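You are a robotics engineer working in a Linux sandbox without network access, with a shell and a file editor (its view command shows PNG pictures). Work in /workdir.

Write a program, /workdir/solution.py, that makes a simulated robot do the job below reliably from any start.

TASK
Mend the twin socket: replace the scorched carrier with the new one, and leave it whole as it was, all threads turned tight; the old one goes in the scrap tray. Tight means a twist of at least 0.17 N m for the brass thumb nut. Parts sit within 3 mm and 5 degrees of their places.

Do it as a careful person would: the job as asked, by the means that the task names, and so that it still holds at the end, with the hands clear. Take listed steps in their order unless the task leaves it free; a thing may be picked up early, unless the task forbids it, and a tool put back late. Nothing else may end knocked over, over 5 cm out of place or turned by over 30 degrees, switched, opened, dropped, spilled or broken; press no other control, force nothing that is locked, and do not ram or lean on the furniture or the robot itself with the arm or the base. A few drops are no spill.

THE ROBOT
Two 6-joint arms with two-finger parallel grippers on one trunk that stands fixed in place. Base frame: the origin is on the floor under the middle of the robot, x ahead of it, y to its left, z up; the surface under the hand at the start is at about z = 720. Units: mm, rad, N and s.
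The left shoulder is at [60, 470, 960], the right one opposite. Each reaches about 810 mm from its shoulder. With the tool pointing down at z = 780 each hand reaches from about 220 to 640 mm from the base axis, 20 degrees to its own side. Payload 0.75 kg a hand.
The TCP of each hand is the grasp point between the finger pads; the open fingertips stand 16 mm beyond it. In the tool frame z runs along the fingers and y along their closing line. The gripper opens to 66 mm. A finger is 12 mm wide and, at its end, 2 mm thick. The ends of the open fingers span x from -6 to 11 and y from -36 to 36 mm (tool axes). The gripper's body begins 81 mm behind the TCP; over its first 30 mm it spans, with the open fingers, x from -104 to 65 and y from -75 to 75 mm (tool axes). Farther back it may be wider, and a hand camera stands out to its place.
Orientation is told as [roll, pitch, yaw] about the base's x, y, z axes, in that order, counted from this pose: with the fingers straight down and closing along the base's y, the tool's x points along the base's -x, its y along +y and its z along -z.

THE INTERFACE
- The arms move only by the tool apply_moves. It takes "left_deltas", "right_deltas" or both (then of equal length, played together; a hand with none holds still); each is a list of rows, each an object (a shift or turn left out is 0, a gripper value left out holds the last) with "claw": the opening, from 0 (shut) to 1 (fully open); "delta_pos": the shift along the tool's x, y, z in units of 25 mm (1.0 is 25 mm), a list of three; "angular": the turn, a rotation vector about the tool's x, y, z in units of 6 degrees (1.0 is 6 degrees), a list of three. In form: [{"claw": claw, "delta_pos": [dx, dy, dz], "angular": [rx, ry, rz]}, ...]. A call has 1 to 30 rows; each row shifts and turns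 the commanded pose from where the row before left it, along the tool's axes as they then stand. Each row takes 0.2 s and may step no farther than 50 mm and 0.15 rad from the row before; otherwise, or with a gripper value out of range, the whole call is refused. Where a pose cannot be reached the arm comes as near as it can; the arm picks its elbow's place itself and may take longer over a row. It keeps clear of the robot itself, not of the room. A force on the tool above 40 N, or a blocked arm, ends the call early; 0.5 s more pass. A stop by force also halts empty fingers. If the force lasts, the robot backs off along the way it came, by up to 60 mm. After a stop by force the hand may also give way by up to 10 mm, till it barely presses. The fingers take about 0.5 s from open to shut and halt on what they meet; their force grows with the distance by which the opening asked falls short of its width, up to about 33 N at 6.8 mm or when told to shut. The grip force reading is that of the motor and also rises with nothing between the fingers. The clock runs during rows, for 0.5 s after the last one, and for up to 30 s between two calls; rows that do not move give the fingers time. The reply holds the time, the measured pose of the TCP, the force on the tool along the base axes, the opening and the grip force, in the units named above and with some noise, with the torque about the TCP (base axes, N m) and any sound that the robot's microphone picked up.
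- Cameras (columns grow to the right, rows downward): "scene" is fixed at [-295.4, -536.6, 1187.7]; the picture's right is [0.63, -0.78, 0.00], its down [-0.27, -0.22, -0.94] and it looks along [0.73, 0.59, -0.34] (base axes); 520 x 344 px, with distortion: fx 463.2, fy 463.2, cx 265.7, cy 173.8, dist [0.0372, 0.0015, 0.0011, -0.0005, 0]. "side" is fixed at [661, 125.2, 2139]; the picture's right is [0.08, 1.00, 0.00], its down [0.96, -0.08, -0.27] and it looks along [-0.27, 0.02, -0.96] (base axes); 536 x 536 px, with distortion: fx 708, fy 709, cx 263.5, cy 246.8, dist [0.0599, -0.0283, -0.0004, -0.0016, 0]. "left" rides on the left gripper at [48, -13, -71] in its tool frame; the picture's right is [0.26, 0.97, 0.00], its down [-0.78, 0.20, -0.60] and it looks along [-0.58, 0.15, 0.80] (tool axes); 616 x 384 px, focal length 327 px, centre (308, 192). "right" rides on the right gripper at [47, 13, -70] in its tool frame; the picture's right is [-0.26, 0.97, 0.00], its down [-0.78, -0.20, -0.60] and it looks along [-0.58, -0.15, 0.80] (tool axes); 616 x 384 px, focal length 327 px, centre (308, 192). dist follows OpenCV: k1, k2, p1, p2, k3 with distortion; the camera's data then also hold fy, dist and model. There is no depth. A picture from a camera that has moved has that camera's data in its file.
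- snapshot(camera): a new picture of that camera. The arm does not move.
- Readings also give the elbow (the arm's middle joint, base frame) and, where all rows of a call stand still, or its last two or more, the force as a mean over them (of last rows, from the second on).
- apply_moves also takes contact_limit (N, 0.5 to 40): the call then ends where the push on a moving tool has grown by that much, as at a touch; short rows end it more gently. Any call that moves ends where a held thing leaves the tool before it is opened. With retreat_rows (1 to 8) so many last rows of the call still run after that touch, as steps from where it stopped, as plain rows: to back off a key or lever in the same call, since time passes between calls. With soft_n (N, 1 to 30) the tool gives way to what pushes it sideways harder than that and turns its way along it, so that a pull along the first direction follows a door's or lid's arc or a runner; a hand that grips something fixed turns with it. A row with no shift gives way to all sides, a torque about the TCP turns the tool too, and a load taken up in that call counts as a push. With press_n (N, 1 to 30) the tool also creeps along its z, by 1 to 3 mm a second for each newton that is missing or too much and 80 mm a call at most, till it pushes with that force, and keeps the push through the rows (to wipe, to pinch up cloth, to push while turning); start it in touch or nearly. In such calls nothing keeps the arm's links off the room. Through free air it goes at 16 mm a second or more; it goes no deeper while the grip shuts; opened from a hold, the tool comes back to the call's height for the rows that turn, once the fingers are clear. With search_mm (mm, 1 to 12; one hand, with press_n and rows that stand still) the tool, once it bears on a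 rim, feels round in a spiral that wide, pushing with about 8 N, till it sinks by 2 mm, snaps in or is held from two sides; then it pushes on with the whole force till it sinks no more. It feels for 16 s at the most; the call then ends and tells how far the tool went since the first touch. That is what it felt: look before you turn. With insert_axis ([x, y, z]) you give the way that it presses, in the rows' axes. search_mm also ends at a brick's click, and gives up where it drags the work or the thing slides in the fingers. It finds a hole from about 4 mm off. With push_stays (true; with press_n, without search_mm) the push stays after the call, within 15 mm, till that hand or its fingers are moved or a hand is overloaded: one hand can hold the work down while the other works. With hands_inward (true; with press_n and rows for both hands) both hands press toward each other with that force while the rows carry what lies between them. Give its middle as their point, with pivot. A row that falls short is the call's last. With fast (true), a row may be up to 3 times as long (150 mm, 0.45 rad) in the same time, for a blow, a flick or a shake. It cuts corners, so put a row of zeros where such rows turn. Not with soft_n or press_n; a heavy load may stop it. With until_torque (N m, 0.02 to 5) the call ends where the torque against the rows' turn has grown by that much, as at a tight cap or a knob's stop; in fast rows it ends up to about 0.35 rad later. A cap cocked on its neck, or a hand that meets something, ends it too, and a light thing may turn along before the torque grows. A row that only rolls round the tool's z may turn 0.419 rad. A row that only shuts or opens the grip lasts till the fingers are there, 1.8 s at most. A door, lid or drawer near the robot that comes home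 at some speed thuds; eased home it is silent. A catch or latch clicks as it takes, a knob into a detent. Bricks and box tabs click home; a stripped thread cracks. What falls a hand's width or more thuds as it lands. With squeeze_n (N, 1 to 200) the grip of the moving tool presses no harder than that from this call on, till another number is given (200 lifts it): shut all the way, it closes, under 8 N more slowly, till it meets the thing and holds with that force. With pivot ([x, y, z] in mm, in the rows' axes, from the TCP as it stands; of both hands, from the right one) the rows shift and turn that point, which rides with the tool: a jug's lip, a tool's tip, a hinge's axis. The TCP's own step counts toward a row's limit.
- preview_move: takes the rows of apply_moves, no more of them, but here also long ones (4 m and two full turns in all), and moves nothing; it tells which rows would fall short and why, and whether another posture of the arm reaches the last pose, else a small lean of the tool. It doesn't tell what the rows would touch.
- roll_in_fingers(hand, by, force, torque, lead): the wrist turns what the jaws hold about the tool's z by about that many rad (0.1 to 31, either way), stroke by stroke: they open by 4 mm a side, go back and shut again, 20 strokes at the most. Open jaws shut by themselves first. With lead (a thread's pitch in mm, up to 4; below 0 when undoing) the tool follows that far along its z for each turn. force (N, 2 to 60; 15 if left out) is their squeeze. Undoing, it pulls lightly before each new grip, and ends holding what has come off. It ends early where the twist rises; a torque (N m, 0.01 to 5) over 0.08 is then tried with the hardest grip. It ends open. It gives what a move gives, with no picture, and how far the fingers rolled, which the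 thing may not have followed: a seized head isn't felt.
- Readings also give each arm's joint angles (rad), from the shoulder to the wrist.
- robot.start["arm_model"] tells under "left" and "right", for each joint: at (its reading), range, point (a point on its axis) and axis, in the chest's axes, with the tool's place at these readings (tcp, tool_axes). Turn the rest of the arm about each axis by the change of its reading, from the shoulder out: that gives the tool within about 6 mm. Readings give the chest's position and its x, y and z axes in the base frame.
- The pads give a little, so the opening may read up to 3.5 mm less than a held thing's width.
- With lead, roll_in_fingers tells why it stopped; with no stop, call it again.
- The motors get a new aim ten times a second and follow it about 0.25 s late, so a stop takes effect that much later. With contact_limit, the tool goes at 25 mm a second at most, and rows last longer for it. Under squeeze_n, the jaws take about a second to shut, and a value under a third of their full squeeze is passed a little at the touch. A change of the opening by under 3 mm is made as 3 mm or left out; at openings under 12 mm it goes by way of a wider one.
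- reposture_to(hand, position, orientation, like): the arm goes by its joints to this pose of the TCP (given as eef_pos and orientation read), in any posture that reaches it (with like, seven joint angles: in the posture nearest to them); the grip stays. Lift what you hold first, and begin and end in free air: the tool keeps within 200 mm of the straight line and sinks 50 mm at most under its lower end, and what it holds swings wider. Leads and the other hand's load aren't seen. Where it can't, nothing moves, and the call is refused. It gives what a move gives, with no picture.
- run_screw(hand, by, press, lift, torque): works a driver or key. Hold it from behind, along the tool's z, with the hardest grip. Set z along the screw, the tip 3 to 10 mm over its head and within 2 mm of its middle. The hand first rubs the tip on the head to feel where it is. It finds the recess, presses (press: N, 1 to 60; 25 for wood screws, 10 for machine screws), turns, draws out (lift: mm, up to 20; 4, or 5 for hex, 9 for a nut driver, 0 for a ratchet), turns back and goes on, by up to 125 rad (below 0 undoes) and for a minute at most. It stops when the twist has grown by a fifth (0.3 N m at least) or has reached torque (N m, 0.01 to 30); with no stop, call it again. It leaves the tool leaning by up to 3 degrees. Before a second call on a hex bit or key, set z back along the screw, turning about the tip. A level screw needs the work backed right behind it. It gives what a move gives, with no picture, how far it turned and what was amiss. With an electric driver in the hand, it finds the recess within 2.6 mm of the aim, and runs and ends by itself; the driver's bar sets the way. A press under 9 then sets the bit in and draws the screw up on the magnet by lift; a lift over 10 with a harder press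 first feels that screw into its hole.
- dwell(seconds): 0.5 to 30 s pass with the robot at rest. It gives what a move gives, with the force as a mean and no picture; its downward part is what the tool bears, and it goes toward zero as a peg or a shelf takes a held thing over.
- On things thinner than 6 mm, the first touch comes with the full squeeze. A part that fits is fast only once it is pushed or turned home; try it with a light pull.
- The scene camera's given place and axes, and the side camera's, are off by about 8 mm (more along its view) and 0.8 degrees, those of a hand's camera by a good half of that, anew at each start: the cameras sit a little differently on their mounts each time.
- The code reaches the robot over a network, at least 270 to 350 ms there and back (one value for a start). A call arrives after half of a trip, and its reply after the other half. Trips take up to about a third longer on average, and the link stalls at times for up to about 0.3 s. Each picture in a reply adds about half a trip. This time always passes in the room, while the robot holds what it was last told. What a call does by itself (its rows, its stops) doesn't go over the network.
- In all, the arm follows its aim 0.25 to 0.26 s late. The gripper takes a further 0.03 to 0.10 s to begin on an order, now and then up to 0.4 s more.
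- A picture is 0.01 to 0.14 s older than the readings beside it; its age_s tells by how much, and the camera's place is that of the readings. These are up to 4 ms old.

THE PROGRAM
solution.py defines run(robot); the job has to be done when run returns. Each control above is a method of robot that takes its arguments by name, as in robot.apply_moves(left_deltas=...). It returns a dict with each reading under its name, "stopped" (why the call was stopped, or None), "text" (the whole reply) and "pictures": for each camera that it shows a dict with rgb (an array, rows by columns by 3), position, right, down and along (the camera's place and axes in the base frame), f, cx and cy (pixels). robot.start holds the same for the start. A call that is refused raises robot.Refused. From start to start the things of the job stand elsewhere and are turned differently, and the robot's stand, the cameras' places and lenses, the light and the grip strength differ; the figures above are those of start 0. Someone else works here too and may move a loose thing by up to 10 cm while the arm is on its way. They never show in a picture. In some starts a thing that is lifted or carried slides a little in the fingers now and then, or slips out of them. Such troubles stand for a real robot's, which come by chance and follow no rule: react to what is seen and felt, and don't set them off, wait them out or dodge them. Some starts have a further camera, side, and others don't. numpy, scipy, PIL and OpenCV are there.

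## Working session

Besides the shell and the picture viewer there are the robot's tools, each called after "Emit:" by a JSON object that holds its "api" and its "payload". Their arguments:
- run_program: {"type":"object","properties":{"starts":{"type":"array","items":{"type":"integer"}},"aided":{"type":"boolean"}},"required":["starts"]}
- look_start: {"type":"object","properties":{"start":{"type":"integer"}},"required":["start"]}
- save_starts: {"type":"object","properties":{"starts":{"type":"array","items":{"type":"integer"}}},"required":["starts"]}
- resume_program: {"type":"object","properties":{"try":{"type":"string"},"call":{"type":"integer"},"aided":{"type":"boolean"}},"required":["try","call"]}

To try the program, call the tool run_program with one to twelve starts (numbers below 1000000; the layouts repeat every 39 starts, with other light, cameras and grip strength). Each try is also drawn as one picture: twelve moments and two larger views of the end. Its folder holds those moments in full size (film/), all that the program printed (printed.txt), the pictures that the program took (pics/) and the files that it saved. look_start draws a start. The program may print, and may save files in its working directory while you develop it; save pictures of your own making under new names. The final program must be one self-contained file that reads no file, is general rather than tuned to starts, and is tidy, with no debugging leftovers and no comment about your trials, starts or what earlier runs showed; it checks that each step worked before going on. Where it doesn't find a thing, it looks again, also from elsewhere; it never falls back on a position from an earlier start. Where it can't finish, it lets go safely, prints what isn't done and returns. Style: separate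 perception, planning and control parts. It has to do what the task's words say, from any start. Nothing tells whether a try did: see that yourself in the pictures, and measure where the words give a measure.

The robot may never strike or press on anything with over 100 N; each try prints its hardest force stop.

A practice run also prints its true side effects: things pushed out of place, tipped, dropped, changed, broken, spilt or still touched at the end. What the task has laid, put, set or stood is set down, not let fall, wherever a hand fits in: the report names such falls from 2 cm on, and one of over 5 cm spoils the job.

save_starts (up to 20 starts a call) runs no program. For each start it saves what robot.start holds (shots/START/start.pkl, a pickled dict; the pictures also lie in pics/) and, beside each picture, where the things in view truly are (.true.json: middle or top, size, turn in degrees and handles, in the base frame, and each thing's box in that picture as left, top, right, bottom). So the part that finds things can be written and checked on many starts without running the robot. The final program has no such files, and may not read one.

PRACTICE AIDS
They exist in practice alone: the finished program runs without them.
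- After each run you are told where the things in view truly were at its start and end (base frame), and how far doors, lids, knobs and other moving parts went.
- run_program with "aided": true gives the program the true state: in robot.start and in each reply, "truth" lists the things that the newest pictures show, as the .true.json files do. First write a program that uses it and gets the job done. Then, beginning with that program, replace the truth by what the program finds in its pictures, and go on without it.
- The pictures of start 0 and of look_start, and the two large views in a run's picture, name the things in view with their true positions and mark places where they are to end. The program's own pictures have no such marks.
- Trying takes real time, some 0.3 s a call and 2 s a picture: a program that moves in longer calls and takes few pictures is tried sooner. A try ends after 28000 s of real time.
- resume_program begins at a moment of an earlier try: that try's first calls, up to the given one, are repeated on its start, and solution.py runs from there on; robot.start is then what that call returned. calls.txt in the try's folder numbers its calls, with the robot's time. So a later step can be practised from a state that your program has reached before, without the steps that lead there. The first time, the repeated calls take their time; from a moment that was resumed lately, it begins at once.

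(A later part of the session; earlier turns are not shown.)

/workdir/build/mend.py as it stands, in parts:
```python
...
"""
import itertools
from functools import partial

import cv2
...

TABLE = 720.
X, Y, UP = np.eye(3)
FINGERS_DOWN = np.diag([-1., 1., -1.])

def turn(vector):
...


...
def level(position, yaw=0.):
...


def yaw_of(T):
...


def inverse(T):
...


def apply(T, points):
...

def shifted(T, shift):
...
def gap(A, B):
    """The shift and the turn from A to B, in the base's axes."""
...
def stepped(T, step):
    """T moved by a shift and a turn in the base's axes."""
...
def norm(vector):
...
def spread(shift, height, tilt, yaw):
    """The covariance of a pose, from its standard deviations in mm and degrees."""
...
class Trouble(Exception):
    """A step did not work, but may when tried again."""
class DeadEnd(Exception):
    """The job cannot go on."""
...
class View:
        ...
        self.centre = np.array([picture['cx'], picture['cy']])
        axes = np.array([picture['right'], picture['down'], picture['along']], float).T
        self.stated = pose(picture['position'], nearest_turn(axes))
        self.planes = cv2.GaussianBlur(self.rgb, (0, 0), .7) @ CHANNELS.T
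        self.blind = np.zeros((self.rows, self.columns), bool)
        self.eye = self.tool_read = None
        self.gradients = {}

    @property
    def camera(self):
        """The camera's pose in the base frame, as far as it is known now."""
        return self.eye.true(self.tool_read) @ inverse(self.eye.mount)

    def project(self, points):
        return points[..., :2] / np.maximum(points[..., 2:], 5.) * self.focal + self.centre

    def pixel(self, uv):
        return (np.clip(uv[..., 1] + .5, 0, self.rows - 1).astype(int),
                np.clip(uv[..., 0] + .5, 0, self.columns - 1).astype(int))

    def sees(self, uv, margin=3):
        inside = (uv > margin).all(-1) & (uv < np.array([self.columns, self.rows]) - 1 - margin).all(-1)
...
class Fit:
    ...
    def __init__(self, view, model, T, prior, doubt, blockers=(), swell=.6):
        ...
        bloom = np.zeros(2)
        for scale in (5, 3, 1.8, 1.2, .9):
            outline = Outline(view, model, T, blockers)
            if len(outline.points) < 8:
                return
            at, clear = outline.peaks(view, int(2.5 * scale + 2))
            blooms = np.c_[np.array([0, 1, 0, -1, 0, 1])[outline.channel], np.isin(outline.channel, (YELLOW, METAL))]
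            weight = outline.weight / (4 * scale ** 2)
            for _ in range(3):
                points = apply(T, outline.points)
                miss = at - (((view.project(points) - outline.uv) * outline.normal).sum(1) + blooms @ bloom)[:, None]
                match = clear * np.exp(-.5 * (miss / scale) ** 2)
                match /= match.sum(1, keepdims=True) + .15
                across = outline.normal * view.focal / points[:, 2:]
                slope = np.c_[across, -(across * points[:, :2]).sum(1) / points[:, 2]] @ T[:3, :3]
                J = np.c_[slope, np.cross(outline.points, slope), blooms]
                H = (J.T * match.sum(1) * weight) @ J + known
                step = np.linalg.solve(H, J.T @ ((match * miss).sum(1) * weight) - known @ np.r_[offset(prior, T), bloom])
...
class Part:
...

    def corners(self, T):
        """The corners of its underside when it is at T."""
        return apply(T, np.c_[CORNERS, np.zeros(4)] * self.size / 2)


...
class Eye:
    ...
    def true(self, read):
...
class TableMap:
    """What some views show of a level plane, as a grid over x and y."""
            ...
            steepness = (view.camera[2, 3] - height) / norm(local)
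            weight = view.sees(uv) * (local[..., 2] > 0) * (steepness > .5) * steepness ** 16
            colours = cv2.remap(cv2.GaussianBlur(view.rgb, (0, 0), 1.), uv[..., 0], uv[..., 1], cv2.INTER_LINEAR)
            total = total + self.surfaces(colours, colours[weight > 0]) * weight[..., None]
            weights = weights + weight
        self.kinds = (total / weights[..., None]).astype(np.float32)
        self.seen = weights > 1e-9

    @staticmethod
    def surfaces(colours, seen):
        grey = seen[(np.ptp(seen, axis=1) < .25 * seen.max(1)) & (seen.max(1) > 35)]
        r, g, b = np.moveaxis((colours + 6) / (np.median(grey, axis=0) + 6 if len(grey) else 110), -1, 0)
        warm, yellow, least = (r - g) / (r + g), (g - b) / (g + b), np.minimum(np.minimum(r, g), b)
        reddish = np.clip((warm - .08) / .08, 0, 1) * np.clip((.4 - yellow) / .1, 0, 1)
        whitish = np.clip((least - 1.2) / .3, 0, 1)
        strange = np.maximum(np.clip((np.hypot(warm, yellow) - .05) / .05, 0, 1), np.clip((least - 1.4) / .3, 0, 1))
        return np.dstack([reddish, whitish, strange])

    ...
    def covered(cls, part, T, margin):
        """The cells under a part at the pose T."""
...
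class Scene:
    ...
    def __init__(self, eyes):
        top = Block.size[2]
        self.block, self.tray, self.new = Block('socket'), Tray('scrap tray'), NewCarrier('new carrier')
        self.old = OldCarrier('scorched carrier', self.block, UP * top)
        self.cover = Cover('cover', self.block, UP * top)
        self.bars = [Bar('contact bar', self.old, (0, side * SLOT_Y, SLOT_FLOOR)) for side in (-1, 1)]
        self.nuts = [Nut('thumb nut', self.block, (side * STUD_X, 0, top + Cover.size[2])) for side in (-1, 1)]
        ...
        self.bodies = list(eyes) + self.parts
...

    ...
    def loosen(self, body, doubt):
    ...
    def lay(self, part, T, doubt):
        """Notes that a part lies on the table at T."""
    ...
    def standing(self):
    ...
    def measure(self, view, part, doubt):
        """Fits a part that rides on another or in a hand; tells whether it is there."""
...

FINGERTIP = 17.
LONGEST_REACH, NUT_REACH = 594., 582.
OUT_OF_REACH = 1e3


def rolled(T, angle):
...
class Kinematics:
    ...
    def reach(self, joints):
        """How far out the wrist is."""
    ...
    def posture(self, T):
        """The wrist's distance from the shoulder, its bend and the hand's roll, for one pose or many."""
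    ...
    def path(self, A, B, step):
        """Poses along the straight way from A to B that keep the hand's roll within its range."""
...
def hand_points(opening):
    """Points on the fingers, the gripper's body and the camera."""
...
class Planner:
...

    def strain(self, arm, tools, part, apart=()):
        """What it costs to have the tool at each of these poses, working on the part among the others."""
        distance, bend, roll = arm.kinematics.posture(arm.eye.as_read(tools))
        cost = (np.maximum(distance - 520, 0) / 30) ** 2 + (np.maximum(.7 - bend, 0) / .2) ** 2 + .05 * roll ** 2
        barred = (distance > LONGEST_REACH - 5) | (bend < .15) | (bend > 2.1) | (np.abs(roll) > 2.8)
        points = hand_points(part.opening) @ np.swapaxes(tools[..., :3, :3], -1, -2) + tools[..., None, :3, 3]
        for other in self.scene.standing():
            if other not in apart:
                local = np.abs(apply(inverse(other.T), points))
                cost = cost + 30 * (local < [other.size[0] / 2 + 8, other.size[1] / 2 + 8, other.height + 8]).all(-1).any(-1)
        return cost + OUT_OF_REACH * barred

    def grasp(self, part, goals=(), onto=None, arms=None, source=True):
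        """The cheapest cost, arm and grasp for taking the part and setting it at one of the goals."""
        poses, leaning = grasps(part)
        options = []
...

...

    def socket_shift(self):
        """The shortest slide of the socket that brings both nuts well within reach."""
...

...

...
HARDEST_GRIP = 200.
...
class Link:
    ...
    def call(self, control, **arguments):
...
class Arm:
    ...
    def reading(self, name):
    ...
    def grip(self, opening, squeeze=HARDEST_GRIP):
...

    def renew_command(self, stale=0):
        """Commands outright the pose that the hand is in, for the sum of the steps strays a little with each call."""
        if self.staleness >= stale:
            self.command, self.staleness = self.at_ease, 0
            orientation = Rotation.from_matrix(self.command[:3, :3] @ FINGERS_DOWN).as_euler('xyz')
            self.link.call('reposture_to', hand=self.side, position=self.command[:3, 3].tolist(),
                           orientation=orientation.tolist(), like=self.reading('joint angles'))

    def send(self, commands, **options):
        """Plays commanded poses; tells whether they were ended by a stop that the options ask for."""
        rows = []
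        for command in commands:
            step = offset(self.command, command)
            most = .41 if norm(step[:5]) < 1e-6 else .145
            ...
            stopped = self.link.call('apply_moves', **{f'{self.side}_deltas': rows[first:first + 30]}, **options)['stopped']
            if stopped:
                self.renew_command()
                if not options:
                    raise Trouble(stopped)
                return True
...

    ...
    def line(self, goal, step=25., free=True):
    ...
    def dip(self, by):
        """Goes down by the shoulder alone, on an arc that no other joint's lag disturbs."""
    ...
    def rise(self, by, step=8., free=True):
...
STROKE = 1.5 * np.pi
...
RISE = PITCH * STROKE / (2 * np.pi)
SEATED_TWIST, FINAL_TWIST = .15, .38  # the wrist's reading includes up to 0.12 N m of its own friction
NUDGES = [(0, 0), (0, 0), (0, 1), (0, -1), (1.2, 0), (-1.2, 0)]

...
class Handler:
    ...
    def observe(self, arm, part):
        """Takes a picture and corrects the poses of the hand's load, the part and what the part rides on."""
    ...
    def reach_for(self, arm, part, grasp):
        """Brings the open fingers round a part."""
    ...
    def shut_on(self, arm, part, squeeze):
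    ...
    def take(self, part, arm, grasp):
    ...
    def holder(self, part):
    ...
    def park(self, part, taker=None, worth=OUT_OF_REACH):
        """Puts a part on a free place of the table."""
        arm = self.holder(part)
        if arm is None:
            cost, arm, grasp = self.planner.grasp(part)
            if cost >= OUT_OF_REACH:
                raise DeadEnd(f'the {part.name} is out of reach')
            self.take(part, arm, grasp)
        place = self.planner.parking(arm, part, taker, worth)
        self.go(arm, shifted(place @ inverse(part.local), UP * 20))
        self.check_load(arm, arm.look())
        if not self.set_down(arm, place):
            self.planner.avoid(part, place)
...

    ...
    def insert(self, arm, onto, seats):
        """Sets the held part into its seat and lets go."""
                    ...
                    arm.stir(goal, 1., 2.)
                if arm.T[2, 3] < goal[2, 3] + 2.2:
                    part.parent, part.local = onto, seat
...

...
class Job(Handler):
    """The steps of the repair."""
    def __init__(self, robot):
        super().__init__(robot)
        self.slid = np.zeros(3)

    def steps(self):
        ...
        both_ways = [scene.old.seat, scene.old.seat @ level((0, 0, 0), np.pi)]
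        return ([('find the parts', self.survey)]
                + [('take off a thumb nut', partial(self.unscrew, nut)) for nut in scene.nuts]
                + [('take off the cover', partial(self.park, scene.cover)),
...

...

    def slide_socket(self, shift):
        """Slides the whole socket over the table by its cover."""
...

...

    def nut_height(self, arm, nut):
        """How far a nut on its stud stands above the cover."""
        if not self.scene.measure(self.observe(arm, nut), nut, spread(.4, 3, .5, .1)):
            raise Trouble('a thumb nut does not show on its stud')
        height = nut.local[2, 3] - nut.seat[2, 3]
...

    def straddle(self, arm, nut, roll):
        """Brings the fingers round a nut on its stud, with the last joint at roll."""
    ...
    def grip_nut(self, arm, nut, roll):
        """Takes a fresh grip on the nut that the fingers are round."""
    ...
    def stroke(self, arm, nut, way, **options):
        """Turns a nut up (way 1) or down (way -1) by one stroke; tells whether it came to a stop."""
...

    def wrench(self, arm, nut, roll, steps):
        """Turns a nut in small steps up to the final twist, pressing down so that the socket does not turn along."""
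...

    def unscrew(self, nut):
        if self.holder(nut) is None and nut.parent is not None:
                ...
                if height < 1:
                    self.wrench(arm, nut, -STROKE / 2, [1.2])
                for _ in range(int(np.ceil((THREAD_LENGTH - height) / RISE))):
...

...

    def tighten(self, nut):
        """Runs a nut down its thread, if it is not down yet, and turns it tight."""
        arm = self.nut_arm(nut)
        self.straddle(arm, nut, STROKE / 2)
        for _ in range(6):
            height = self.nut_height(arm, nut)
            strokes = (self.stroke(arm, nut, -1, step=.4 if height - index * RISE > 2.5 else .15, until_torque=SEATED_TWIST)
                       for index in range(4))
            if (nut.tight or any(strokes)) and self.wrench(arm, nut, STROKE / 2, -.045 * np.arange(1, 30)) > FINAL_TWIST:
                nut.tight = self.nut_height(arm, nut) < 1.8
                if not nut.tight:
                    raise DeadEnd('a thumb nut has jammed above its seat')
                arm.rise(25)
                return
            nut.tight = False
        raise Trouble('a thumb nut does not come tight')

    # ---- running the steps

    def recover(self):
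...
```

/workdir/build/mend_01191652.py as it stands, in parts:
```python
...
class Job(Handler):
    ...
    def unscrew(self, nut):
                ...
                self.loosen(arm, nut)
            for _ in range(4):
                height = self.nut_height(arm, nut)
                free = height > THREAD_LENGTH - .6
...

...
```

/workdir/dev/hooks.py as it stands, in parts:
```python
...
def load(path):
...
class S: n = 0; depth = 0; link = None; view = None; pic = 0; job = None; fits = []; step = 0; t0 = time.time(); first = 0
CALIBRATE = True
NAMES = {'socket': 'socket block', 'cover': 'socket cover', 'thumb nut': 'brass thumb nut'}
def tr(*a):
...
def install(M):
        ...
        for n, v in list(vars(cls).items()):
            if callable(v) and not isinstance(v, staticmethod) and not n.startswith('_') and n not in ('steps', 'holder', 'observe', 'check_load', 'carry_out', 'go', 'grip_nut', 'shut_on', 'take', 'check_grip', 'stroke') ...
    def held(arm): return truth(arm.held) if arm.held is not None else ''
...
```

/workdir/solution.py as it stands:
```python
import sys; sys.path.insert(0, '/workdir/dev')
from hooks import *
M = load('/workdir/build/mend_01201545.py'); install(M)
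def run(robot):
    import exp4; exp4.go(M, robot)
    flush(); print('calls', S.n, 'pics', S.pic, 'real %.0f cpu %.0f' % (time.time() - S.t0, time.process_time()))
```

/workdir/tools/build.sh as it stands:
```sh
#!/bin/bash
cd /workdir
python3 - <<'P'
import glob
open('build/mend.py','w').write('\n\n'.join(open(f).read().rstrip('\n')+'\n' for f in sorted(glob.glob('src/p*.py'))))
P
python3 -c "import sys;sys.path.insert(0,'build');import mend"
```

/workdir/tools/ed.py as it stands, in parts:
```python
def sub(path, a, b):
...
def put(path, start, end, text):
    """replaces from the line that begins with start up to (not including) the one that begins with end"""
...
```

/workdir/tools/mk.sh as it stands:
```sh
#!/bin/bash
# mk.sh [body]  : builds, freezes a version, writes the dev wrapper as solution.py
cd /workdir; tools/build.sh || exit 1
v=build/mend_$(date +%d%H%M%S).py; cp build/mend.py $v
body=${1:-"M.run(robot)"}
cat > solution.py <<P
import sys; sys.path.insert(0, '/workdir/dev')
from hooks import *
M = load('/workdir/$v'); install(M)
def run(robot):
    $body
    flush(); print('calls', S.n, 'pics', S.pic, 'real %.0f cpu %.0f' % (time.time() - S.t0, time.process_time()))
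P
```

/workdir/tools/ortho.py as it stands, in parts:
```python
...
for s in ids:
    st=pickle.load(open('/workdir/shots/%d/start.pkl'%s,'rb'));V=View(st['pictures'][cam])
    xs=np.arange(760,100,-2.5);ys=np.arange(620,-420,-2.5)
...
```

```bash
cd /workdir && rm -rf /tmp/src_026 && cp -r src /tmp/src_026 && cat > /tmp/e1.py <<'E'
exec(open('tools/ed.py').read())
sub('p0',"import itertools\n","import itertools\nfrom contextlib import contextmanager\n")
# planning
sub('p3',"OUT_OF_REACH = 1e3\n","OUT_OF_REACH = 1e3\nSTAND_EDGE, STAND_BERTH = np.array([148., 839.]), 28.  # x and z of the front edge of the robot's stand\n")
put('p3',"    def strain(self","    def grasp(self",'''    def strain(self, arm, tools, part, apart=()):
        """What it costs to have the tool at each of these poses, working on the part among the others."""
        read = arm.eye.as_read(tools)
        distance, bend, roll = arm.kinematics.posture(read)
        points, as_read = (hand_points(part.opening) @ np.swapaxes(T[..., :3, :3], -1, -2) + T[..., None, :3, 3] for T in (tools, read))
        room = norm(np.maximum(as_read[..., ::2] - STAND_EDGE, 0)).min(-1) - STAND_BERTH
        cost = sum(np.maximum(excess, 0) ** 2 for excess in ((distance - 520) / 30, (.7 - bend) / .2, (15 - room) / 4)) + .05 * roll ** 2
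        barred = (distance > LONGEST_REACH - 5) | (bend < .15) | (bend > 2.1) | (np.abs(roll) > 2.8) | (room < 0)
        for other in self.scene.standing():
            if other not in apart:
                local = np.abs(apply(inverse(other.T), points))
                cost = cost + 30 * (local < [other.size[0] / 2 + 8, other.size[1] / 2 + 8, other.height + 8]).all(-1).any(-1)
        return cost + OUT_OF_REACH * barred

''')
put('p3',"    def socket_shift(self","    @staticmethod\n    def viewpoint",'''    def socket_cost(self, shift):
        """What it costs to work on the socket once it has been slid by so much."""
        scene = self.scene
        short = max(self.nut_arm(nut, shift)[1] for nut in scene.nuts) - (NUT_REACH - 10)
        worst = max(self.grasp(part, [shifted(part.T, shift)], scene.block, source=False)[0]
                    for part in [scene.cover, scene.old] + scene.bars if part.root is scene.block)
        return 10 * max(short, 0) + 5 * worst

    def socket_shift(self):
        """The slide, if any is called for, that best brings all of the socket within reach."""
        block = self.scene.block
        if self.socket_cost(np.zeros(3)) < 100:
            return np.zeros(3)
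        taken = self.clutter + self.unsure >= 1
        for other in self.scene.standing():
            taken |= TableMap.covered(other, other.T, 10)
        taken &= ~TableMap.covered(block, block.T, 22)

        def cost(shift):
            return norm(shift) + self.socket_cost(shift) + .3 * taken[TableMap.covered(block, shifted(block.T, shift), 5)].sum()
        return min((turn(UP * yaw) @ X * length for yaw in np.radians(range(0, 360, 20)) for length in range(10, 130, 8)), key=cost)

''')
# control
put('p4',"    def renew_command","    def send(",'''    def renew_command(self, stale=0):
        """Commands outright the pose that the hand is in, for the sum of the steps strays a little with each call."""
        if self.staleness >= stale:
            command, self.staleness = self.at_ease, 0
            orientation = Rotation.from_matrix(command[:3, :3] @ FINGERS_DOWN).as_euler('xyz')
            try:
                self.link.call('reposture_to', hand=self.side, position=command[:3, 3].tolist(),
                               orientation=orientation.tolist(), like=self.reading('joint angles'))
                self.command = command
            except Trouble:
                self.send([command])

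''')
sub('p4',"""            if stopped:
                self.renew_command()
""","""            if stopped:
                self.command = self.read
                self.renew_command()
""")
# job
sub('p5',"if arm.T[2, 3] < goal[2, 3] + 2.2:","if arm.T[2, 3] < goal[2, 3] + .4 * part.rims[-1]:")
sub('p5',"        self.slid = np.zeros(3)\n","        self.pushed = np.zeros(6)\n")
sub('p5',"""        return ([('find the parts', self.survey)]
""","""        return ([('find the parts', self.survey), ('bring the socket within reach', self.slide_near)]
""")
put('p5',"    def slide_socket(self","    def nut_height",'''    @contextmanager
    def pushing(self):
        """Adds up how far the hands have moved the socket, so that this can be undone."""
        before = self.scene.block.T
        try:
            yield
        finally:
            self.pushed += gap(before, self.scene.block.T)

    def drag(self, arm, part, goal):
        """Slides the socket over the table to the goal, by the part of it that the fingers are round."""
        block = self.scene.block
        with self.pushing():
            self.shut_on(arm, part, HARDEST_GRIP)
            held = inverse(arm.T) @ block.T
            try:
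                arm.line(goal @ inverse(held), 4., free=False)
            finally:
                self.scene.lay(block, level(np.r_[(arm.T @ held)[:2, 3], TABLE], yaw_of(arm.T @ held)), spread(5, .2, .2, 8))
            arm.renew_command()
            arm.grip(part.opening)
            arm.rise(part.size[2] + 10)
            self.observe(arm, block)

    def slide_by_cover(self, goal):
        """Tells whether a hand could do that."""
        block, cover = self.scene.block, self.scene.cover
        cost, arm, grasp = self.planner.grasp(cover, [goal @ cover.local], block)
        if cost < OUT_OF_REACH:
            self.reach_for(arm, cover, grasp)
            self.drag(arm, cover, goal)
        return cost < OUT_OF_REACH

    def slide_near(self):
        """Slides the socket to where the hands can work on all of it, if it is not there."""
        block = self.scene.block
        for _ in range(3):
            goal = shifted(block.T, self.planner.socket_shift())
            if norm(gap(block.T, goal)) < 1:
                return
            if not self.slide_by_cover(goal):
                for nut in self.scene.nuts:
                    arm, distance = self.planner.nut_arm(nut)
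                    if distance < NUT_REACH and nut.parent is block:
                        self.straddle(arm, nut, 0)
                        self.drag(arm, nut, shifted(block.T, gap(nut.T, goal @ nut.local)[:3]))

    def slide_back(self):
        if norm(self.pushed[:2]) > 20 or abs(self.pushed[5]) > .25:
            if not self.slide_by_cover(stepped(self.scene.block.T, -self.pushed * [1, 1, 0, 0, 0, 1])) and norm(self.pushed[:2]) > 50:
                raise DeadEnd('its first place is out of reach')

    # ---- thumb nuts

    def nut_arm(self, nut):
        """The arm that turns this nut."""
        if self.planner.nut_arm(nut)[1] > NUT_REACH + 6:
            self.slide_near()
        arm, distance = self.planner.nut_arm(nut)
        if distance > LONGEST_REACH:
            raise DeadEnd('a thumb nut is out of reach')
        return arm

''')
sub('p5',"""        if not self.scene.measure(self.observe(arm, nut), nut, spread(.4, 3, .5, .1)):
""","""        with self.pushing():
            view = self.observe(arm, nut)
        if not self.scene.measure(view, nut, spread(.4, 3, .5, .1)):
""")
put('p5',"    def wrench(self","    def unscrew",'''    def wrench(self, arm, nut, way):
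        """Turns a nut while pressing down, so that the socket does not turn along; tells whether it has come tight.

        Upward it only breaks the nut loose. Downward it goes in ever smaller steps as the twist rises.
        """
        roll, twists = -way * STROKE / 2, [0., 0.]
        self.grip_nut(arm, nut, roll)
        arm.renew_command()
        arm.dip(6)
        if way > 0:
            arm.roll(roll + 1.2, step=.08)
        while way < 0 and roll > -STROKE / 2 and np.mean(twists[-2:]) < FINAL_TWIST:
            roll -= np.clip((FINAL_TWIST + .03 - twists[-1]) / NUT_STIFFNESS, .03, .2)
            arm.roll(roll, step=.1)
            twists.append(arm.twist)
        arm.renew_command()
        arm.grip(nut.opening)
        self.scene.loosen(self.scene.block, spread(2, 0, 0, 3))
        return np.mean(twists[-2:]) >= FINAL_TWIST

''')
sub('p5',"self.wrench(arm, nut, -STROKE / 2, [1.2])","self.wrench(arm, nut, 1)")
sub('p5',"NUDGES =","NUT_STIFFNESS = 1.5  # N m for each rad, at the most\nNUDGES =")
put('p5',"    def tighten(self","    # ---- running the steps",'''    def tighten(self, nut):
        """Runs a nut down its thread, if it is not down yet, and turns it tight."""
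        arm = self.nut_arm(nut)
        self.straddle(arm, nut, STROKE / 2)
        for _ in range(10):
            height = self.nut_height(arm, nut)
            free = 0 if nut.tight else min(int((height - .45) / RISE), 4)
            strokes = (self.stroke(arm, nut, -1, step=.4 if height - index * RISE > 2.5 else .2, until_torque=SEATED_TWIST)
                       for index in range(free))
            if (any(strokes) or free < 4) and self.wrench(arm, nut, -1):
                nut.tight = self.nut_height(arm, nut) < 1.8
                if not nut.tight:
                    raise DeadEnd('a thumb nut has jammed above its seat')
                arm.rise(25)
                return
            nut.tight = False
        raise Trouble('a thumb nut does not come tight')

''')
sub('p5',"""            arm = self.holder(part)
            if arm is None:
                cost, arm, grasp = self.planner.grasp(part, goals, onto)
                if cost < min(OUT_OF_REACH, last_cost + self.planner.grasp(part)[0] + 6):
                    self.take(part, arm, grasp)
                    return arm
            elif self.planner.strain(arm, np.array(goals) @ inverse(part.local), part).min() < OUT_OF_REACH:
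                return arm
            self.park(part, taker)
""","""            if self.holder(part) is None:
                cost, arm, grasp = self.planner.grasp(part, goals, onto)
                if cost < min(OUT_OF_REACH, last_cost + self.planner.grasp(part)[0] + 6):
                    self.take(part, arm, grasp)
            arm = self.holder(part)
            if arm and part.held_well and self.planner.strain(arm, np.array(goals) @ inverse(part.local), part).min() < OUT_OF_REACH:
                return arm
            self.park(part, taker)
""")
sub('p5',"""        for _ in range(3):
            last_cost""","""        for _ in range(4):
            last_cost""")
sub('p2','''    def corners(self, T):''','''    @property
    def held_well(self):
        """Whether the fingers that hold it still reach at least half as far down it as they should."""
        return apply(inverse(self.local), UP * FINGERTIP)[2] < (self.tip_height + self.size[2]) / 2

    def corners(self, T):''')
sub('p3',"FINGERTIP = 17.\n","")
sub('p0',"TABLE = 720.\n","TABLE = 720.\nFINGERTIP = 17.\n")
E
python3 /tmp/e1.py && tools/build.sh && cat > tools/plan.py <<'E'
"""offline planning check over the layouts"""
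import sys,pickle,json,glob,time,numpy as np
sys.path.insert(0,'build'); import mend as M
np.set_printoptions(precision=0,suppress=True)
def things(s):
    T={}
    for f in glob.glob('shots/%d/pics/*.true.json'%s):
        for t in json.load(open(f))['things']: T.setdefault(t['name'],t)
    return T
class R: pass
for s in map(int,sys.argv[1:]) if len(sys.argv)>1 else range(39):
    r=R(); r.start=pickle.load(open('shots/%d/start.pkl'%s,'rb')); j=M.Job(r); sc=j.scene; T=things(s); P=j.planner
    def L(n,z=720):
        t=T[n]; c=t.get('centre',t.get('top')); return M.level((c[0],c[1],z),np.radians(t['yaw']))
    try: sc.block.local=L('socket block'); sc.tray.local=L('scrap tray'); sc.new.local=L('new carrier',726)
    except KeyError as e: print(s,'missing',e); continue
    P.clutter=P.unsure=P.clutter*0
    t0=time.time(); sh=P.socket_shift(); dt=time.time()-t0
    def row(): return 'nuts %s cover/old/bar %s'%([a.side[0]+'%.0f'%d for a,d in map(P.nut_arm,sc.nuts)],' '.join('%s%.0f'%(g[1].side[0],g[0]) for g in map(P.grasp,[sc.cover,sc.old]+sc.bars)))
    a=row(); b=''
    if M.norm(sh)>0:
        c=P.grasp(sc.cover,[M.shifted(sc.cover.T,sh)],sc.block)[0]
        sc.block.local=M.shifted(sc.block.T,sh); b='-> %s by %s %.0f %s (%.0fs)'%(sh[:2],'cover' if c<1e3 else 'nuts',c,row(),dt)
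    g=P.grasp(sc.new); seats=[sc.tray.T@M.level(M.UP*4,y) for y in np.radians(range(0,360,30))]
    print(s,a,'new %s%.0f'%(g[1].side[0],g[0]),'tray %.0f'%P.grasp(sc.old,seats,sc.tray,source=False)[0],b.replace("'",''))
E
python3 tools/plan.py | tr -d "'"
```

```text
0 nuts [l558, r553] cover/old/bar r2 r2 r2 r2 new l0 tray 0 
1 nuts [l469, l537] cover/old/bar l0 l0 l0 l0 new l0 tray 0 
2 nuts [l434, l466] cover/old/bar l0 l0 l0 l0 new l1 tray 0 
3 nuts [l473, l517] cover/old/bar l0 l0 l0 l0 new l1 tray 0 
4 nuts [r598, r521] cover/old/bar r1 r1 r0 r1 new l1 tray 0 -> [-20. -17.] by cover 1 nuts [r572, r495] cover/old/bar r0 r0 r0 r0 (1s)
5 nuts [l589, r553] cover/old/bar r2 r2 r1 r2 new l1 tray 0 -> [-14.  12.] by cover 2 nuts [l571, r551] cover/old/bar r2 r2 r1 r2 (1s)
6 nuts [l548, r568] cover/old/bar l2 l2 l1 l2 new l3 tray 0 
7 nuts [l379, l479] cover/old/bar l0 l0 l0 l0 new l0 tray 0 
8 nuts [l470, l546] cover/old/bar l0 l0 l0 l0 new l1 tray 0 
9 nuts [l419, l452] cover/old/bar l0 l0 l0 l0 new l0 tray 0 
10 nuts [l453, l517] cover/old/bar l0 l0 l0 l0 new l1 tray 0 
11 nuts [l427, l512] cover/old/bar l0 l0 l0 l0 new l0 tray 0 
12 nuts [l392, l453] cover/old/bar l0 l0 l0 l0 new l0 tray 0 
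13 nuts [l518, l560] cover/old/bar l0 l0 l0 l0 new l1 tray 0 
14 nuts [l532, l579] cover/old/bar l1 l1 l0 l1 new l0 tray 0 
15 nuts [l464, l553] cover/old/bar l0 l0 l0 l0 new l1 tray 0 
16 nuts [l504, l602] cover/old/bar l0 l0 l0 l1 new l0 tray 0 -> [-26.  22.] by cover 1 nuts [l471, l568] cover/old/bar l0 l0 l0 l0 (1s)
17 nuts [l360, l403] cover/old/bar l0 l0 l0 l0 new l0 tray 0 
18 nuts [l445, l495] cover/old/bar l0 l0 l0 l0 new l0 tray 2 
19 nuts [l537, l618] cover/old/bar l1 l1 l1 l1 new l0 tray 0 -> [-47.  17.] by cover 1 nuts [l488, l569] cover/old/bar l0 l0 l0 l0 (1s)
20 nuts [l557, r555] cover/old/bar l2 l2 r2 l2 new l1 tray 0 
21 nuts [l462, l529] cover/old/bar l0 l0 l0 l0 new l4 tray 0 
22 nuts [l472, l560] cover/old/bar l0 l0 l0 l0 new l1 tray 1 
23 nuts [l534, r601] cover/old/bar l1 l1 l1 l1 new l1 tray 0 -> [-32. -12.] by cover 1 nuts [l521, r571] cover/old/bar l1 l1 l1 l1 (1s)
24 nuts [l491, l584] cover/old/bar l0 l0 l0 l0 new l1 tray 0 -> [-14.  12.] by cover 0 nuts [l474, l566] cover/old/bar l0 l0 l0 l0 (2s)
25 nuts [l466, l542] cover/old/bar l0 l0 l0 l0 new l2 tray 0 
26 nuts [l307, l409] cover/old/bar l0 l0 l0 l0 new l1 tray 0 
27 nuts [l518, l617] cover/old/bar l1 l1 l1 l1 new l0 tray 0 -> [-38.  32.] by cover 1 nuts [l468, l568] cover/old/bar l0 l0 l0 l0 (1s)
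28 nuts [l374, l436] cover/old/bar l0 l0 l0 l0 new l1 tray 0 
29 nuts [l353, l460] cover/old/bar l1069 l1100 l1038 l1033 new l1 tray 0 -> [50.  0.] by nuts 1069 nuts [l379, l480] cover/old/bar l0 l0 l0 l0 (1s)
30 nuts [l525, l535] cover/old/bar l0 l0 l0 l0 new l0 tray 0 
31 nuts [l440, l479] cover/old/bar l0 l0 l0 l0 new l1 tray 0 
32 nuts [l525, l600] cover/old/bar l1 l1 l1 l1 new l0 tray 0 -> [-26.  22.] by cover 1 nuts [l492, l566] cover/old/bar l0 l0 l0 l0 (1s)
33 nuts [l572, l630] cover/old/bar l3 l3 l3 l4 new l1 tray 0 -> [-44.  37.] by cover 3 nuts [l517, l572] cover/old/bar l0 l0 l0 l1 (1s)
34 nuts [l467, l529] cover/old/bar l0 l0 l0 l0 new l0 tray 0 
35 nuts [l543, l564] cover/old/bar l1 l1 l0 l1 new l0 tray 0 
36 nuts [l567, l604] cover/old/bar l3 l3 l2 l4 new l0 tray 0 -> [-26.  22.] by cover 3 nuts [l534, l571] cover/old/bar l1 l1 l0 l1 (1s)
37 nuts [l538, l593] cover/old/bar l1 l1 l1 l1 new l0 tray 0 -> [-20.  17.] by cover 1 nuts [l513, l567] cover/old/bar l0 l0 l0 l0 (1s)
38 nuts [l380, l437] cover/old/bar l0 l0 l0 l0 new l1 tray 0 
```

```bash
cd /workdir && cat > /tmp/e2.py <<'E'
exec(open('tools/ed.py').read())
put('p5',"    def slide_back(self","    # ---- thumb nuts",'''    def slide_back(self):
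        """Slides the socket back to its place, or as far toward it as the hands reach."""
        way = -self.pushed * [1, 1, 0, 0, 0, 1]
        if norm(way[:2]) > 20 or abs(way[5]) > .25:
            if not any(self.slide_by_cover(stepped(self.scene.block.T, share * way)) for share in (1, .7, .4)):
                raise DeadEnd('its place is out of reach')

''')
E
python3 /tmp/e2.py && sed -i "s/'take', 'check_grip', 'stroke')/'take', 'check_grip', 'stroke', 'pushing')/; s/^CALIBRATE = True/CALIBRATE = False/" dev/hooks.py && tools/mk.sh
```

```text
(no output)
```

Emit:
{"api": "run_program", "payload": {"starts": [29,33,19,0,20,6,24,21], "aided": true}}

```text
start 29: the program ran to its end; ended at 1233 s after 706 calls; force stops 0; side effects: none; picture: runs/027_start29/film.png
truly, at the start (base frame, mm): socket block middle [223.0, 104.0, 757.0], turned -91.0 degrees; new carrier middle [317.0, 350.0, 734.0], turned -142.0 degrees; socket cover middle [223.0, 104.0, 760.0], turned -91.0 degrees; brass thumb nut middle [223.0, 164.0, 786.0], turned -91.0 degrees; brass thumb nut middle [222.0, 44.0, 786.0], turned -91.0 degrees; scrap tray top [336.0, -207.0, 724.0], turned -97.0 degrees; spares board middle [347.0, 311.0, 723.0], turned -85.0 degrees; leaflet middle [611.0, 319.0, 853.0], turned -99.0 degrees; clothes peg middle [310.0, -20.0, 725.0], turned -85.0 degrees; scrap tray middle [336.0, -207.0, 734.0], turned -97.0 degrees; cream plug of the power strip middle [585.0, -85.0, 743.0], turned -139.0 degrees
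truly, at the end (base frame, mm): socket block middle [274.0, 112.0, 757.0], turned -90.0 degrees; new carrier middle [273.0, 113.0, 748.0], turned 90.0 degrees; socket cover middle [273.0, 113.0, 760.0], turned -90.0 degrees; brass thumb nut middle [210.0, -14.0, 726.0], turned -161.0 degrees; brass thumb nut middle [273.0, 52.0, 786.0], turned 135.0 degrees; scorched carrier middle [340.0, -210.0, 732.0], turned 52.0 degrees; scrap tray top [336.0, -207.0, 724.0], turned -97.0 degrees; spares board middle [347.0, 310.0, 723.0], turned -85.0 degrees; scrap tray middle [336.0, -207.0, 734.0], turned -97.0 degrees; leaflet middle [611.0, 319.0, 853.0], turned -99.0 degrees
truly, parts that move: tape drawer slides from 0 (shut) to 260 (open) mm: 0 at the start, 0 to 0 on the way, 0 at the end; tool drawer slides from 0 (shut) to 260 (open) mm: 0 at the start, 0 to 0 on the way, 0 at the end
Trying again: the fingers did not get round the thumb nut.
Trying again: the fingers did not get round the thumb nut.
Trying again: the thumb nut was not where it had been.
Cannot screw a thumb nut on: the thumb nut is out of reach. Not done: screw a thumb nut on; check that the first nut is still tight; slide the socket back
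calls 706 pics 89 real 1347 cpu 52

start 33: the program ran to its end; ended at 572 s after 313 calls; force stops 0; side effects: none; picture: runs/027_start33/film.png
truly, at the start (base frame, mm): socket block middle [571.0, 165.0, 757.0], turned -92.0 degrees; new carrier middle [355.0, 330.0, 734.0], turned 56.0 degrees; socket cover middle [571.0, 165.0, 760.0], turned -92.0 degrees; brass thumb nut middle [573.0, 225.0, 786.0], turned -92.0 degrees; brass thumb nut middle [569.0, 105.0, 786.0], turned -92.0 degrees; scrap tray top [417.0, -148.0, 724.0], turned -121.0 degrees; scrap tray middle [417.0, -148.0, 734.0], turned -121.0 degrees; clothes peg middle [410.0, 30.0, 725.0], turned -85.0 degrees; spares board middle [361.0, 394.0, 723.0], turned -105.0 degrees
truly, at the end (base frame, mm): socket block middle [522.0, 206.0, 757.0], turned -89.0 degrees; new carrier middle [355.0, 330.0, 734.0], turned 56.0 degrees; socket cover middle [360.0, 23.0, 740.0], turned -89.0 degrees; contact bar middle [328.0, 187.0, 738.0], turned -118.0 degrees; contact bar middle [344.0, 178.0, 738.0], turned -118.0 degrees; brass thumb nut middle [383.0, 241.0, 726.0], turned -137.0 degrees; brass thumb nut middle [385.0, 145.0, 726.0], turned -151.0 degrees; scorched carrier middle [336.0, 182.0, 728.0], turned -118.0 degrees; scrap tray top [417.0, -148.0, 724.0], turned -121.0 degrees; spares board middle [361.0, 394.0, 723.0], turned -105.0 degrees; scrap tray middle [417.0, -148.0, 734.0], turned -121.0 degrees; tape drawer middle [403.0, 331.0, 606.0], slid to 0.0 (shut 0.0, open 260.0)
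truly, parts that move: tape drawer slides from 0 (shut) to 260 (open) mm: 0 at the start, 0 to 0 on the way, 0 at the end; tool drawer slides from 0 (shut) to 260 (open) mm: 0 at the start, 0 to 0 on the way, 0 at the end
Cannot seat the new carrier: the new carrier is out of reach. Not done: seat the new carrier; move a contact bar; move a contact bar; put the scorched carrier in the tray; put the cover on; screw a thumb nut on; screw a thumb nut on; check that the first nut is still tight; slide the socket back
calls 313 pics 37 real 643 cpu 25

start 19: the program ran to its end; ended at 1608 s after 891 calls; force stops 0; side effects: none; picture: runs/027_start19/film.png
truly, at the start (base frame, mm): socket block middle [579.0, 228.0, 757.0], turned -72.0 degrees; new carrier middle [373.0, 358.0, 734.0], turned -3.0 degrees; socket cover middle [579.0, 228.0, 760.0], turned -72.0 degrees; brass thumb nut middle [560.0, 285.0, 786.0], turned -72.0 degrees; brass thumb nut middle [598.0, 171.0, 786.0], turned -72.0 degrees; scrap tray top [371.0, -29.0, 724.0], turned -89.0 degrees; scrap tray middle [371.0, -29.0, 734.0], turned -89.0 degrees; spares board middle [403.0, 398.0, 723.0], turned -55.0 degrees; clothes peg middle [460.0, 80.0, 725.0], turned -85.0 degrees; tape drawer middle [453.0, 381.0, 606.0], slid to 0.0 (shut 0.0, open 260.0); tool drawer middle [453.0, -156.0, 606.0], slid to 0.0 (shut 0.0, open 260.0)
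truly, at the end (base frame, mm): socket block middle [575.0, 225.0, 757.0], turned -71.0 degrees; new carrier middle [576.0, 225.0, 748.0], turned 108.0 degrees; socket cover middle [575.0, 226.0, 760.0], turned -71.0 degrees; contact bar middle [567.0, 222.0, 758.0], turned -72.0 degrees; contact bar middle [585.0, 228.0, 758.0], turned -72.0 degrees; brass thumb nut middle [556.0, 282.0, 786.0], turned 165.0 degrees; brass thumb nut middle [594.0, 168.0, 786.0], turned -103.0 degrees; scorched carrier middle [376.0, -32.0, 732.0], turned 151.0 degrees; scrap tray top [371.0, -29.0, 724.0], turned -89.0 degrees; spares board middle [403.0, 399.0, 723.0], turned -55.0 degrees; tape drawer middle [453.0, 381.0, 606.0], slid to 0.0 (shut 0.0, open 260.0)
truly, parts that move: tape drawer slides from 0 (shut) to 260 (open) mm: 0 at the start, 0 to 0 on the way, 0 at the end; tool drawer slides from 0 (shut) to 260 (open) mm: 0 at the start, 0 to 0 on the way, 0 at the end
calls 891 pics 98 real 1689 cpu 53

start 0: the program ran to its end; ended at 572 s after 296 calls; force stops 0; side effects: none; picture: runs/027_start0/film.png
truly, at the start (base frame, mm): socket block middle [429.0, 2.0, 757.0], turned -96.0 degrees; new carrier middle [295.0, 258.0, 733.0], turned -101.0 degrees; socket cover middle [429.0, 2.0, 760.0], turned -96.0 degrees; contact bar middle [419.0, 3.0, 758.0], turned -96.0 degrees; contact bar middle [438.0, 1.0, 758.0], turned -96.0 degrees; brass thumb nut middle [435.0, 62.0, 786.0], turned -96.0 degrees; brass thumb nut middle [422.0, -57.0, 786.0], turned -96.0 degrees; scrap tray top [331.0, -231.0, 724.0], turned -93.0 degrees; clothes peg middle [310.0, -20.0, 725.0], turned -85.0 degrees; scrap tray middle [331.0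, -231.0, 734.0], turned -93.0 degrees; spares board middle [358.0, 323.0, 723.0], turned -104.0 degrees; cream plug of the power strip middle [585.0, -85.0, 743.0], turned -139.0 degrees; leaflet middle [633.0, 353.0, 853.0], turned -96.0 degrees
truly, at the end (base frame, mm): socket block middle [429.0, -2.0, 757.0], turned -94.0 degrees; new carrier middle [218.0, 268.0, 728.0], turned -111.0 degrees; socket cover middle [447.0, -201.0, 740.0], turned -93.0 degrees; contact bar middle [303.0, 144.0, 738.0], turned -95.0 degrees; brass thumb nut middle [292.0, 57.0, 726.0], turned 109.0 degrees; brass thumb nut middle [291.0, -80.0, 726.0], turned -122.0 degrees; scorched carrier middle [293.0, 144.0, 728.0], turned -95.0 degrees; scrap tray top [331.0, -231.0, 724.0], turned -93.0 degrees; spares board middle [358.0, 323.0, 723.0], turned -104.0 degrees; scrap tray middle [331.0, -231.0, 734.0], turned -93.0 degrees; leaflet middle [633.0, 353.0, 853.0], turned -96.0 degrees
truly, parts that move: tool drawer slides from 0 (shut) to 260 (open) mm: 0 at the start, 0 to 0 on the way, 0 at the end; tape drawer slides from 0 (shut) to 260 (open) mm: 0 at the start, 0 to 0 on the way, 0 at the end
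Trying again: the new carrier was not where it had been.
Cannot seat the new carrier: the new carrier is out of reach. Not done: seat the new carrier; move a contact bar; move a contact bar; put the scorched carrier in the tray; put the cover on; screw a thumb nut on; screw a thumb nut on; check that the first nut is still tight; slide the socket back
calls 296 pics 36 real 650 cpu 23

start 20: the program ran to its end; ended at 1442 s after 807 calls; force stops 0; side effects: none; picture: runs/027_start20/film.png
truly, at the start (base frame, mm): socket block middle [429.0, -10.0, 757.0], turned -81.0 degrees; new carrier middle [278.0, 311.0, 734.0], turned -153.0 degrees; socket cover middle [429.0, -10.0, 760.0], turned -81.0 degrees; contact bar middle [420.0, -12.0, 758.0], turned -81.0 degrees; contact bar middle [438.0, -9.0, 758.0], turned -81.0 degrees; brass thumb nut middle [420.0, 49.0, 786.0], turned -81.0 degrees; brass thumb nut middle [438.0, -70.0, 786.0], turned -81.0 degrees; scrap tray top [270.0, -120.0, 724.0], turned -94.0 degrees; clothes peg middle [310.0, 30.0, 725.0], turned -85.0 degrees; scrap tray middle [270.0, -120.0, 734.0], turned -94.0 degrees; spares board middle [230.0, 362.0, 723.0], turned -75.0 degrees; cream plug of the power strip middle [585.0, -35.0, 743.0], turned -139.0 degrees; tape drawer middle [303.0, 331.0, 606.0], slid to 0.0 (shut 0.0, open 260.0)
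truly, at the end (base frame, mm): socket block middle [435.0, -2.0, 757.0], turned -82.0 degrees; new carrier middle [436.0, -3.0, 748.0], turned -82.0 degrees; socket cover middle [435.0, -2.0, 760.0], turned -83.0 degrees; contact bar middle [426.0, -5.0, 758.0], turned -82.0 degrees; contact bar middle [445.0, -2.0, 758.0], turned -82.0 degrees; brass thumb nut middle [427.0, 57.0, 786.0], turned -177.0 degrees; brass thumb nut middle [443.0, -62.0, 786.0], turned 149.0 degrees; scorched carrier middle [269.0, -120.0, 732.0], turned -94.0 degrees; scrap tray top [270.0, -120.0, 724.0], turned -94.0 degrees; spares board middle [230.0, 362.0, 723.0], turned -75.0 degrees; leaflet middle [648.0, 389.0, 853.0], turned -101.0 degrees; tape drawer middle [303.0, 331.0, 606.0], slid to 0.0 (shut 0.0, open 260.0); scrap tray middle [270.0, -120.0, 734.0], turned -94.0 degrees
truly, parts that move: tape drawer slides from 0 (shut) to 260 (open) mm: 0 at the start, 0 to 0 on the way, 0 at the end; tool drawer slides from 0 (shut) to 260 (open) mm: 0 at the start, 0 to 0 on the way, 0 at the end
calls 807 pics 90 real 1580 cpu 47

start 6: the program ran to its end; ended at 546 s after 297 calls; force stops 0; side effects: none; picture: runs/027_start6/film.png
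truly, at the start (base frame, mm): socket block middle [433.0, 10.0, 757.0], turned -86.0 degrees; new carrier middle [262.0, 376.0, 732.0], turned -87.0 degrees; socket cover middle [433.0, 10.0, 760.0], turned -86.0 degrees; contact bar middle [423.0, 10.0, 758.0], turned -86.0 degrees; brass thumb nut middle [429.0, 70.0, 786.0], turned -86.0 degrees; brass thumb nut middle [437.0, -50.0, 786.0], turned -86.0 degrees; scrap tray top [262.0, -153.0, 724.0], turned -68.0 degrees; clothes peg middle [310.0, 30.0, 725.0], turned -85.0 degrees; scrap tray middle [262.0, -153.0, 734.0], turned -68.0 degrees; cream plug of the power strip middle [585.0, -35.0, 743.0], turned -139.0 degrees; spares board middle [326.0, 345.0, 723.0], turned -89.0 degrees; white power strip middle [740.0, -283.0, 740.0], turned -82.0 degrees; grey and orange lead of the power strip middle [745.0, -219.0, 732.0]; leaflet middle [563.0, 381.0, 853.0], turned -106.0 degrees
truly, at the end (base frame, mm): socket block middle [440.0, 5.0, 757.0], turned -84.0 degrees; new carrier middle [262.0, 376.0, 732.0], turned -87.0 degrees; socket cover middle [283.0, 200.0, 740.0], turned -174.0 degrees; contact bar middle [405.0, 180.0, 738.0], turned -115.0 degrees; contact bar middle [422.0, 172.0, 738.0], turned -115.0 degrees; brass thumb nut middle [295.0, 105.0, 726.0], turned 123.0 degrees; brass thumb nut middle [272.0, 13.0, 726.0], turned -172.0 degrees; scorched carrier middle [413.0, 175.0, 728.0], turned -115.0 degrees; scrap tray top [262.0, -153.0, 724.0], turned -68.0 degrees; spares board middle [326.0, 345.0, 723.0], turned -89.0 degrees; leaflet middle [584.0, 372.0, 853.0], turned -99.0 degrees; scrap tray middle [262.0, -153.0, 734.0], turned -68.0 degrees
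truly, parts that move: tape drawer slides from 0 (shut) to 260 (open) mm: 0 at the start, 0 to 0 on the way, 0 at the end; tool drawer slides from 0 (shut) to 260 (open) mm: 0 at the start, 0 to 0 on the way, 0 at the end
Cannot seat the new carrier: the new carrier is out of reach. Not done: seat the new carrier; move a contact bar; move a contact bar; put the scorched carrier in the tray; put the cover on; screw a thumb nut on; screw a thumb nut on; check that the first nut is still tight; slide the socket back
calls 297 pics 34 real 638 cpu 23

start 24: the program ran to its end; ended at 1969 s after 1081 calls; force stops 0; side effects: none; picture: runs/027_start24/film.png
truly, at the start (base frame, mm): socket block middle [480.0, 143.0, 757.0], turned -77.0 degrees; new carrier middle [358.0, 398.0, 732.0], turned 98.0 degrees; socket cover middle [480.0, 143.0, 760.0], turned -77.0 degrees; contact bar middle [489.0, 145.0, 758.0], turned -77.0 degrees; brass thumb nut middle [466.0, 201.0, 786.0], turned -77.0 degrees; brass thumb nut middle [494.0, 85.0, 786.0], turned -77.0 degrees; scrap tray top [364.0, -114.0, 724.0], turned -56.0 degrees; leaflet middle [578.0, 510.0, 853.0], turned -71.0 degrees; scrap tray middle [364.0, -114.0, 734.0], turned -56.0 degrees; spares board middle [335.0, 480.0, 723.0], turned -89.0 degrees; clothes peg middle [360.0, 130.0, 725.0], turned -85.0 degrees; cream plug of the power strip middle [635.0, 65.0, 743.0], turned -139.0 degrees
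truly, at the end (base frame, mm): socket block middle [492.0, 132.0, 757.0], turned -77.0 degrees; new carrier middle [492.0, 132.0, 748.0], turned -77.0 degrees; socket cover middle [491.0, 132.0, 760.0], turned -77.0 degrees; contact bar middle [482.0, 129.0, 758.0], turned -77.0 degrees; contact bar middle [501.0, 134.0, 758.0], turned -77.0 degrees; brass thumb nut middle [478.0, 190.0, 786.0], turned 136.0 degrees; brass thumb nut middle [505.0, 73.0, 786.0], turned -73.0 degrees; scorched carrier middle [367.0, -112.0, 732.0], turned 34.0 degrees; scrap tray top [364.0, -114.0, 724.0], turned -56.0 degrees; spares board middle [336.0, 480.0, 723.0], turned -89.0 degrees; leaflet middle [578.0, 510.0, 853.0], turned -71.0 degrees; clothes peg middle [360.0, 130.0, 725.0], turned -85.0 degrees; scrap tray middle [364.0, -114.0, 734.0], turned -56.0 degrees
truly, parts that move: tool drawer slides from 0 (shut) to 260 (open) mm: 0 at the start, 0 to 0 on the way, 0 at the end
Trying again: the contact bar did not go in.
calls 1081 pics 123 real 2084 cpu 73

start 21: the program ran to its end; ended at 1395 s after 779 calls; force stops 0; side effects: none; picture: runs/027_start21/film.png
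truly, at the start (base frame, mm): socket block middle [416.0, 135.0, 757.0], turned -99.0 degrees; new carrier middle [245.0, 391.0, 733.0], turned -135.0 degrees; socket cover middle [416.0, 135.0, 760.0], turned -99.0 degrees; contact bar middle [406.0, 137.0, 758.0], turned -99.0 degrees; contact bar middle [425.0, 134.0, 758.0], turned -99.0 degrees; brass thumb nut middle [426.0, 195.0, 786.0], turned -99.0 degrees; brass thumb nut middle [406.0, 76.0, 786.0], turned -99.0 degrees; scrap tray top [341.0, -233.0, 724.0], turned -84.0 degrees; clothes peg middle [310.0, -20.0, 725.0], turned -85.0 degrees; leaflet middle [598.0, 330.0, 853.0], turned -91.0 degrees; spares board middle [257.0, 314.0, 723.0], turned -108.0 degrees; scrap tray middle [341.0, -233.0, 734.0], turned -84.0 degrees; cream plug of the power strip middle [585.0, -85.0, 743.0], turned -139.0 degrees
truly, at the end (base frame, mm): socket block middle [420.0, 134.0, 757.0], turned -102.0 degrees; new carrier middle [420.0, 134.0, 748.0], turned 78.0 degrees; socket cover middle [419.0, 135.0, 760.0], turned -102.0 degrees; contact bar middle [410.0, 136.0, 758.0], turned -102.0 degrees; contact bar middle [428.0, 132.0, 758.0], turned -102.0 degrees; brass thumb nut middle [432.0, 193.0, 786.0], turned -133.0 degrees; brass thumb nut middle [408.0, 76.0, 786.0], turned 159.0 degrees; scorched carrier middle [342.0, -232.0, 732.0], turned 36.0 degrees; scrap tray top [341.0, -233.0, 724.0], turned -84.0 degrees; spares board middle [257.0, 314.0, 723.0], turned -108.0 degrees; scrap tray middle [341.0, -233.0, 734.0], turned -84.0 degrees; leaflet middle [598.0, 330.0, 853.0], turned -91.0 degrees; tape drawer middle [303.0, 281.0, 606.0], slid to 0.0 (shut 0.0, open 260.0)
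truly, parts that move: tool drawer slides from 0 (shut) to 260 (open) mm: 0 at the start, 0 to 0 on the way, 0 at the end; tape drawer slides from 0 (shut) to 260 (open) mm: 0 at the start, 0 to 0 on the way, 0 at the end
calls 779 pics 90 real 1506 cpu 48
```

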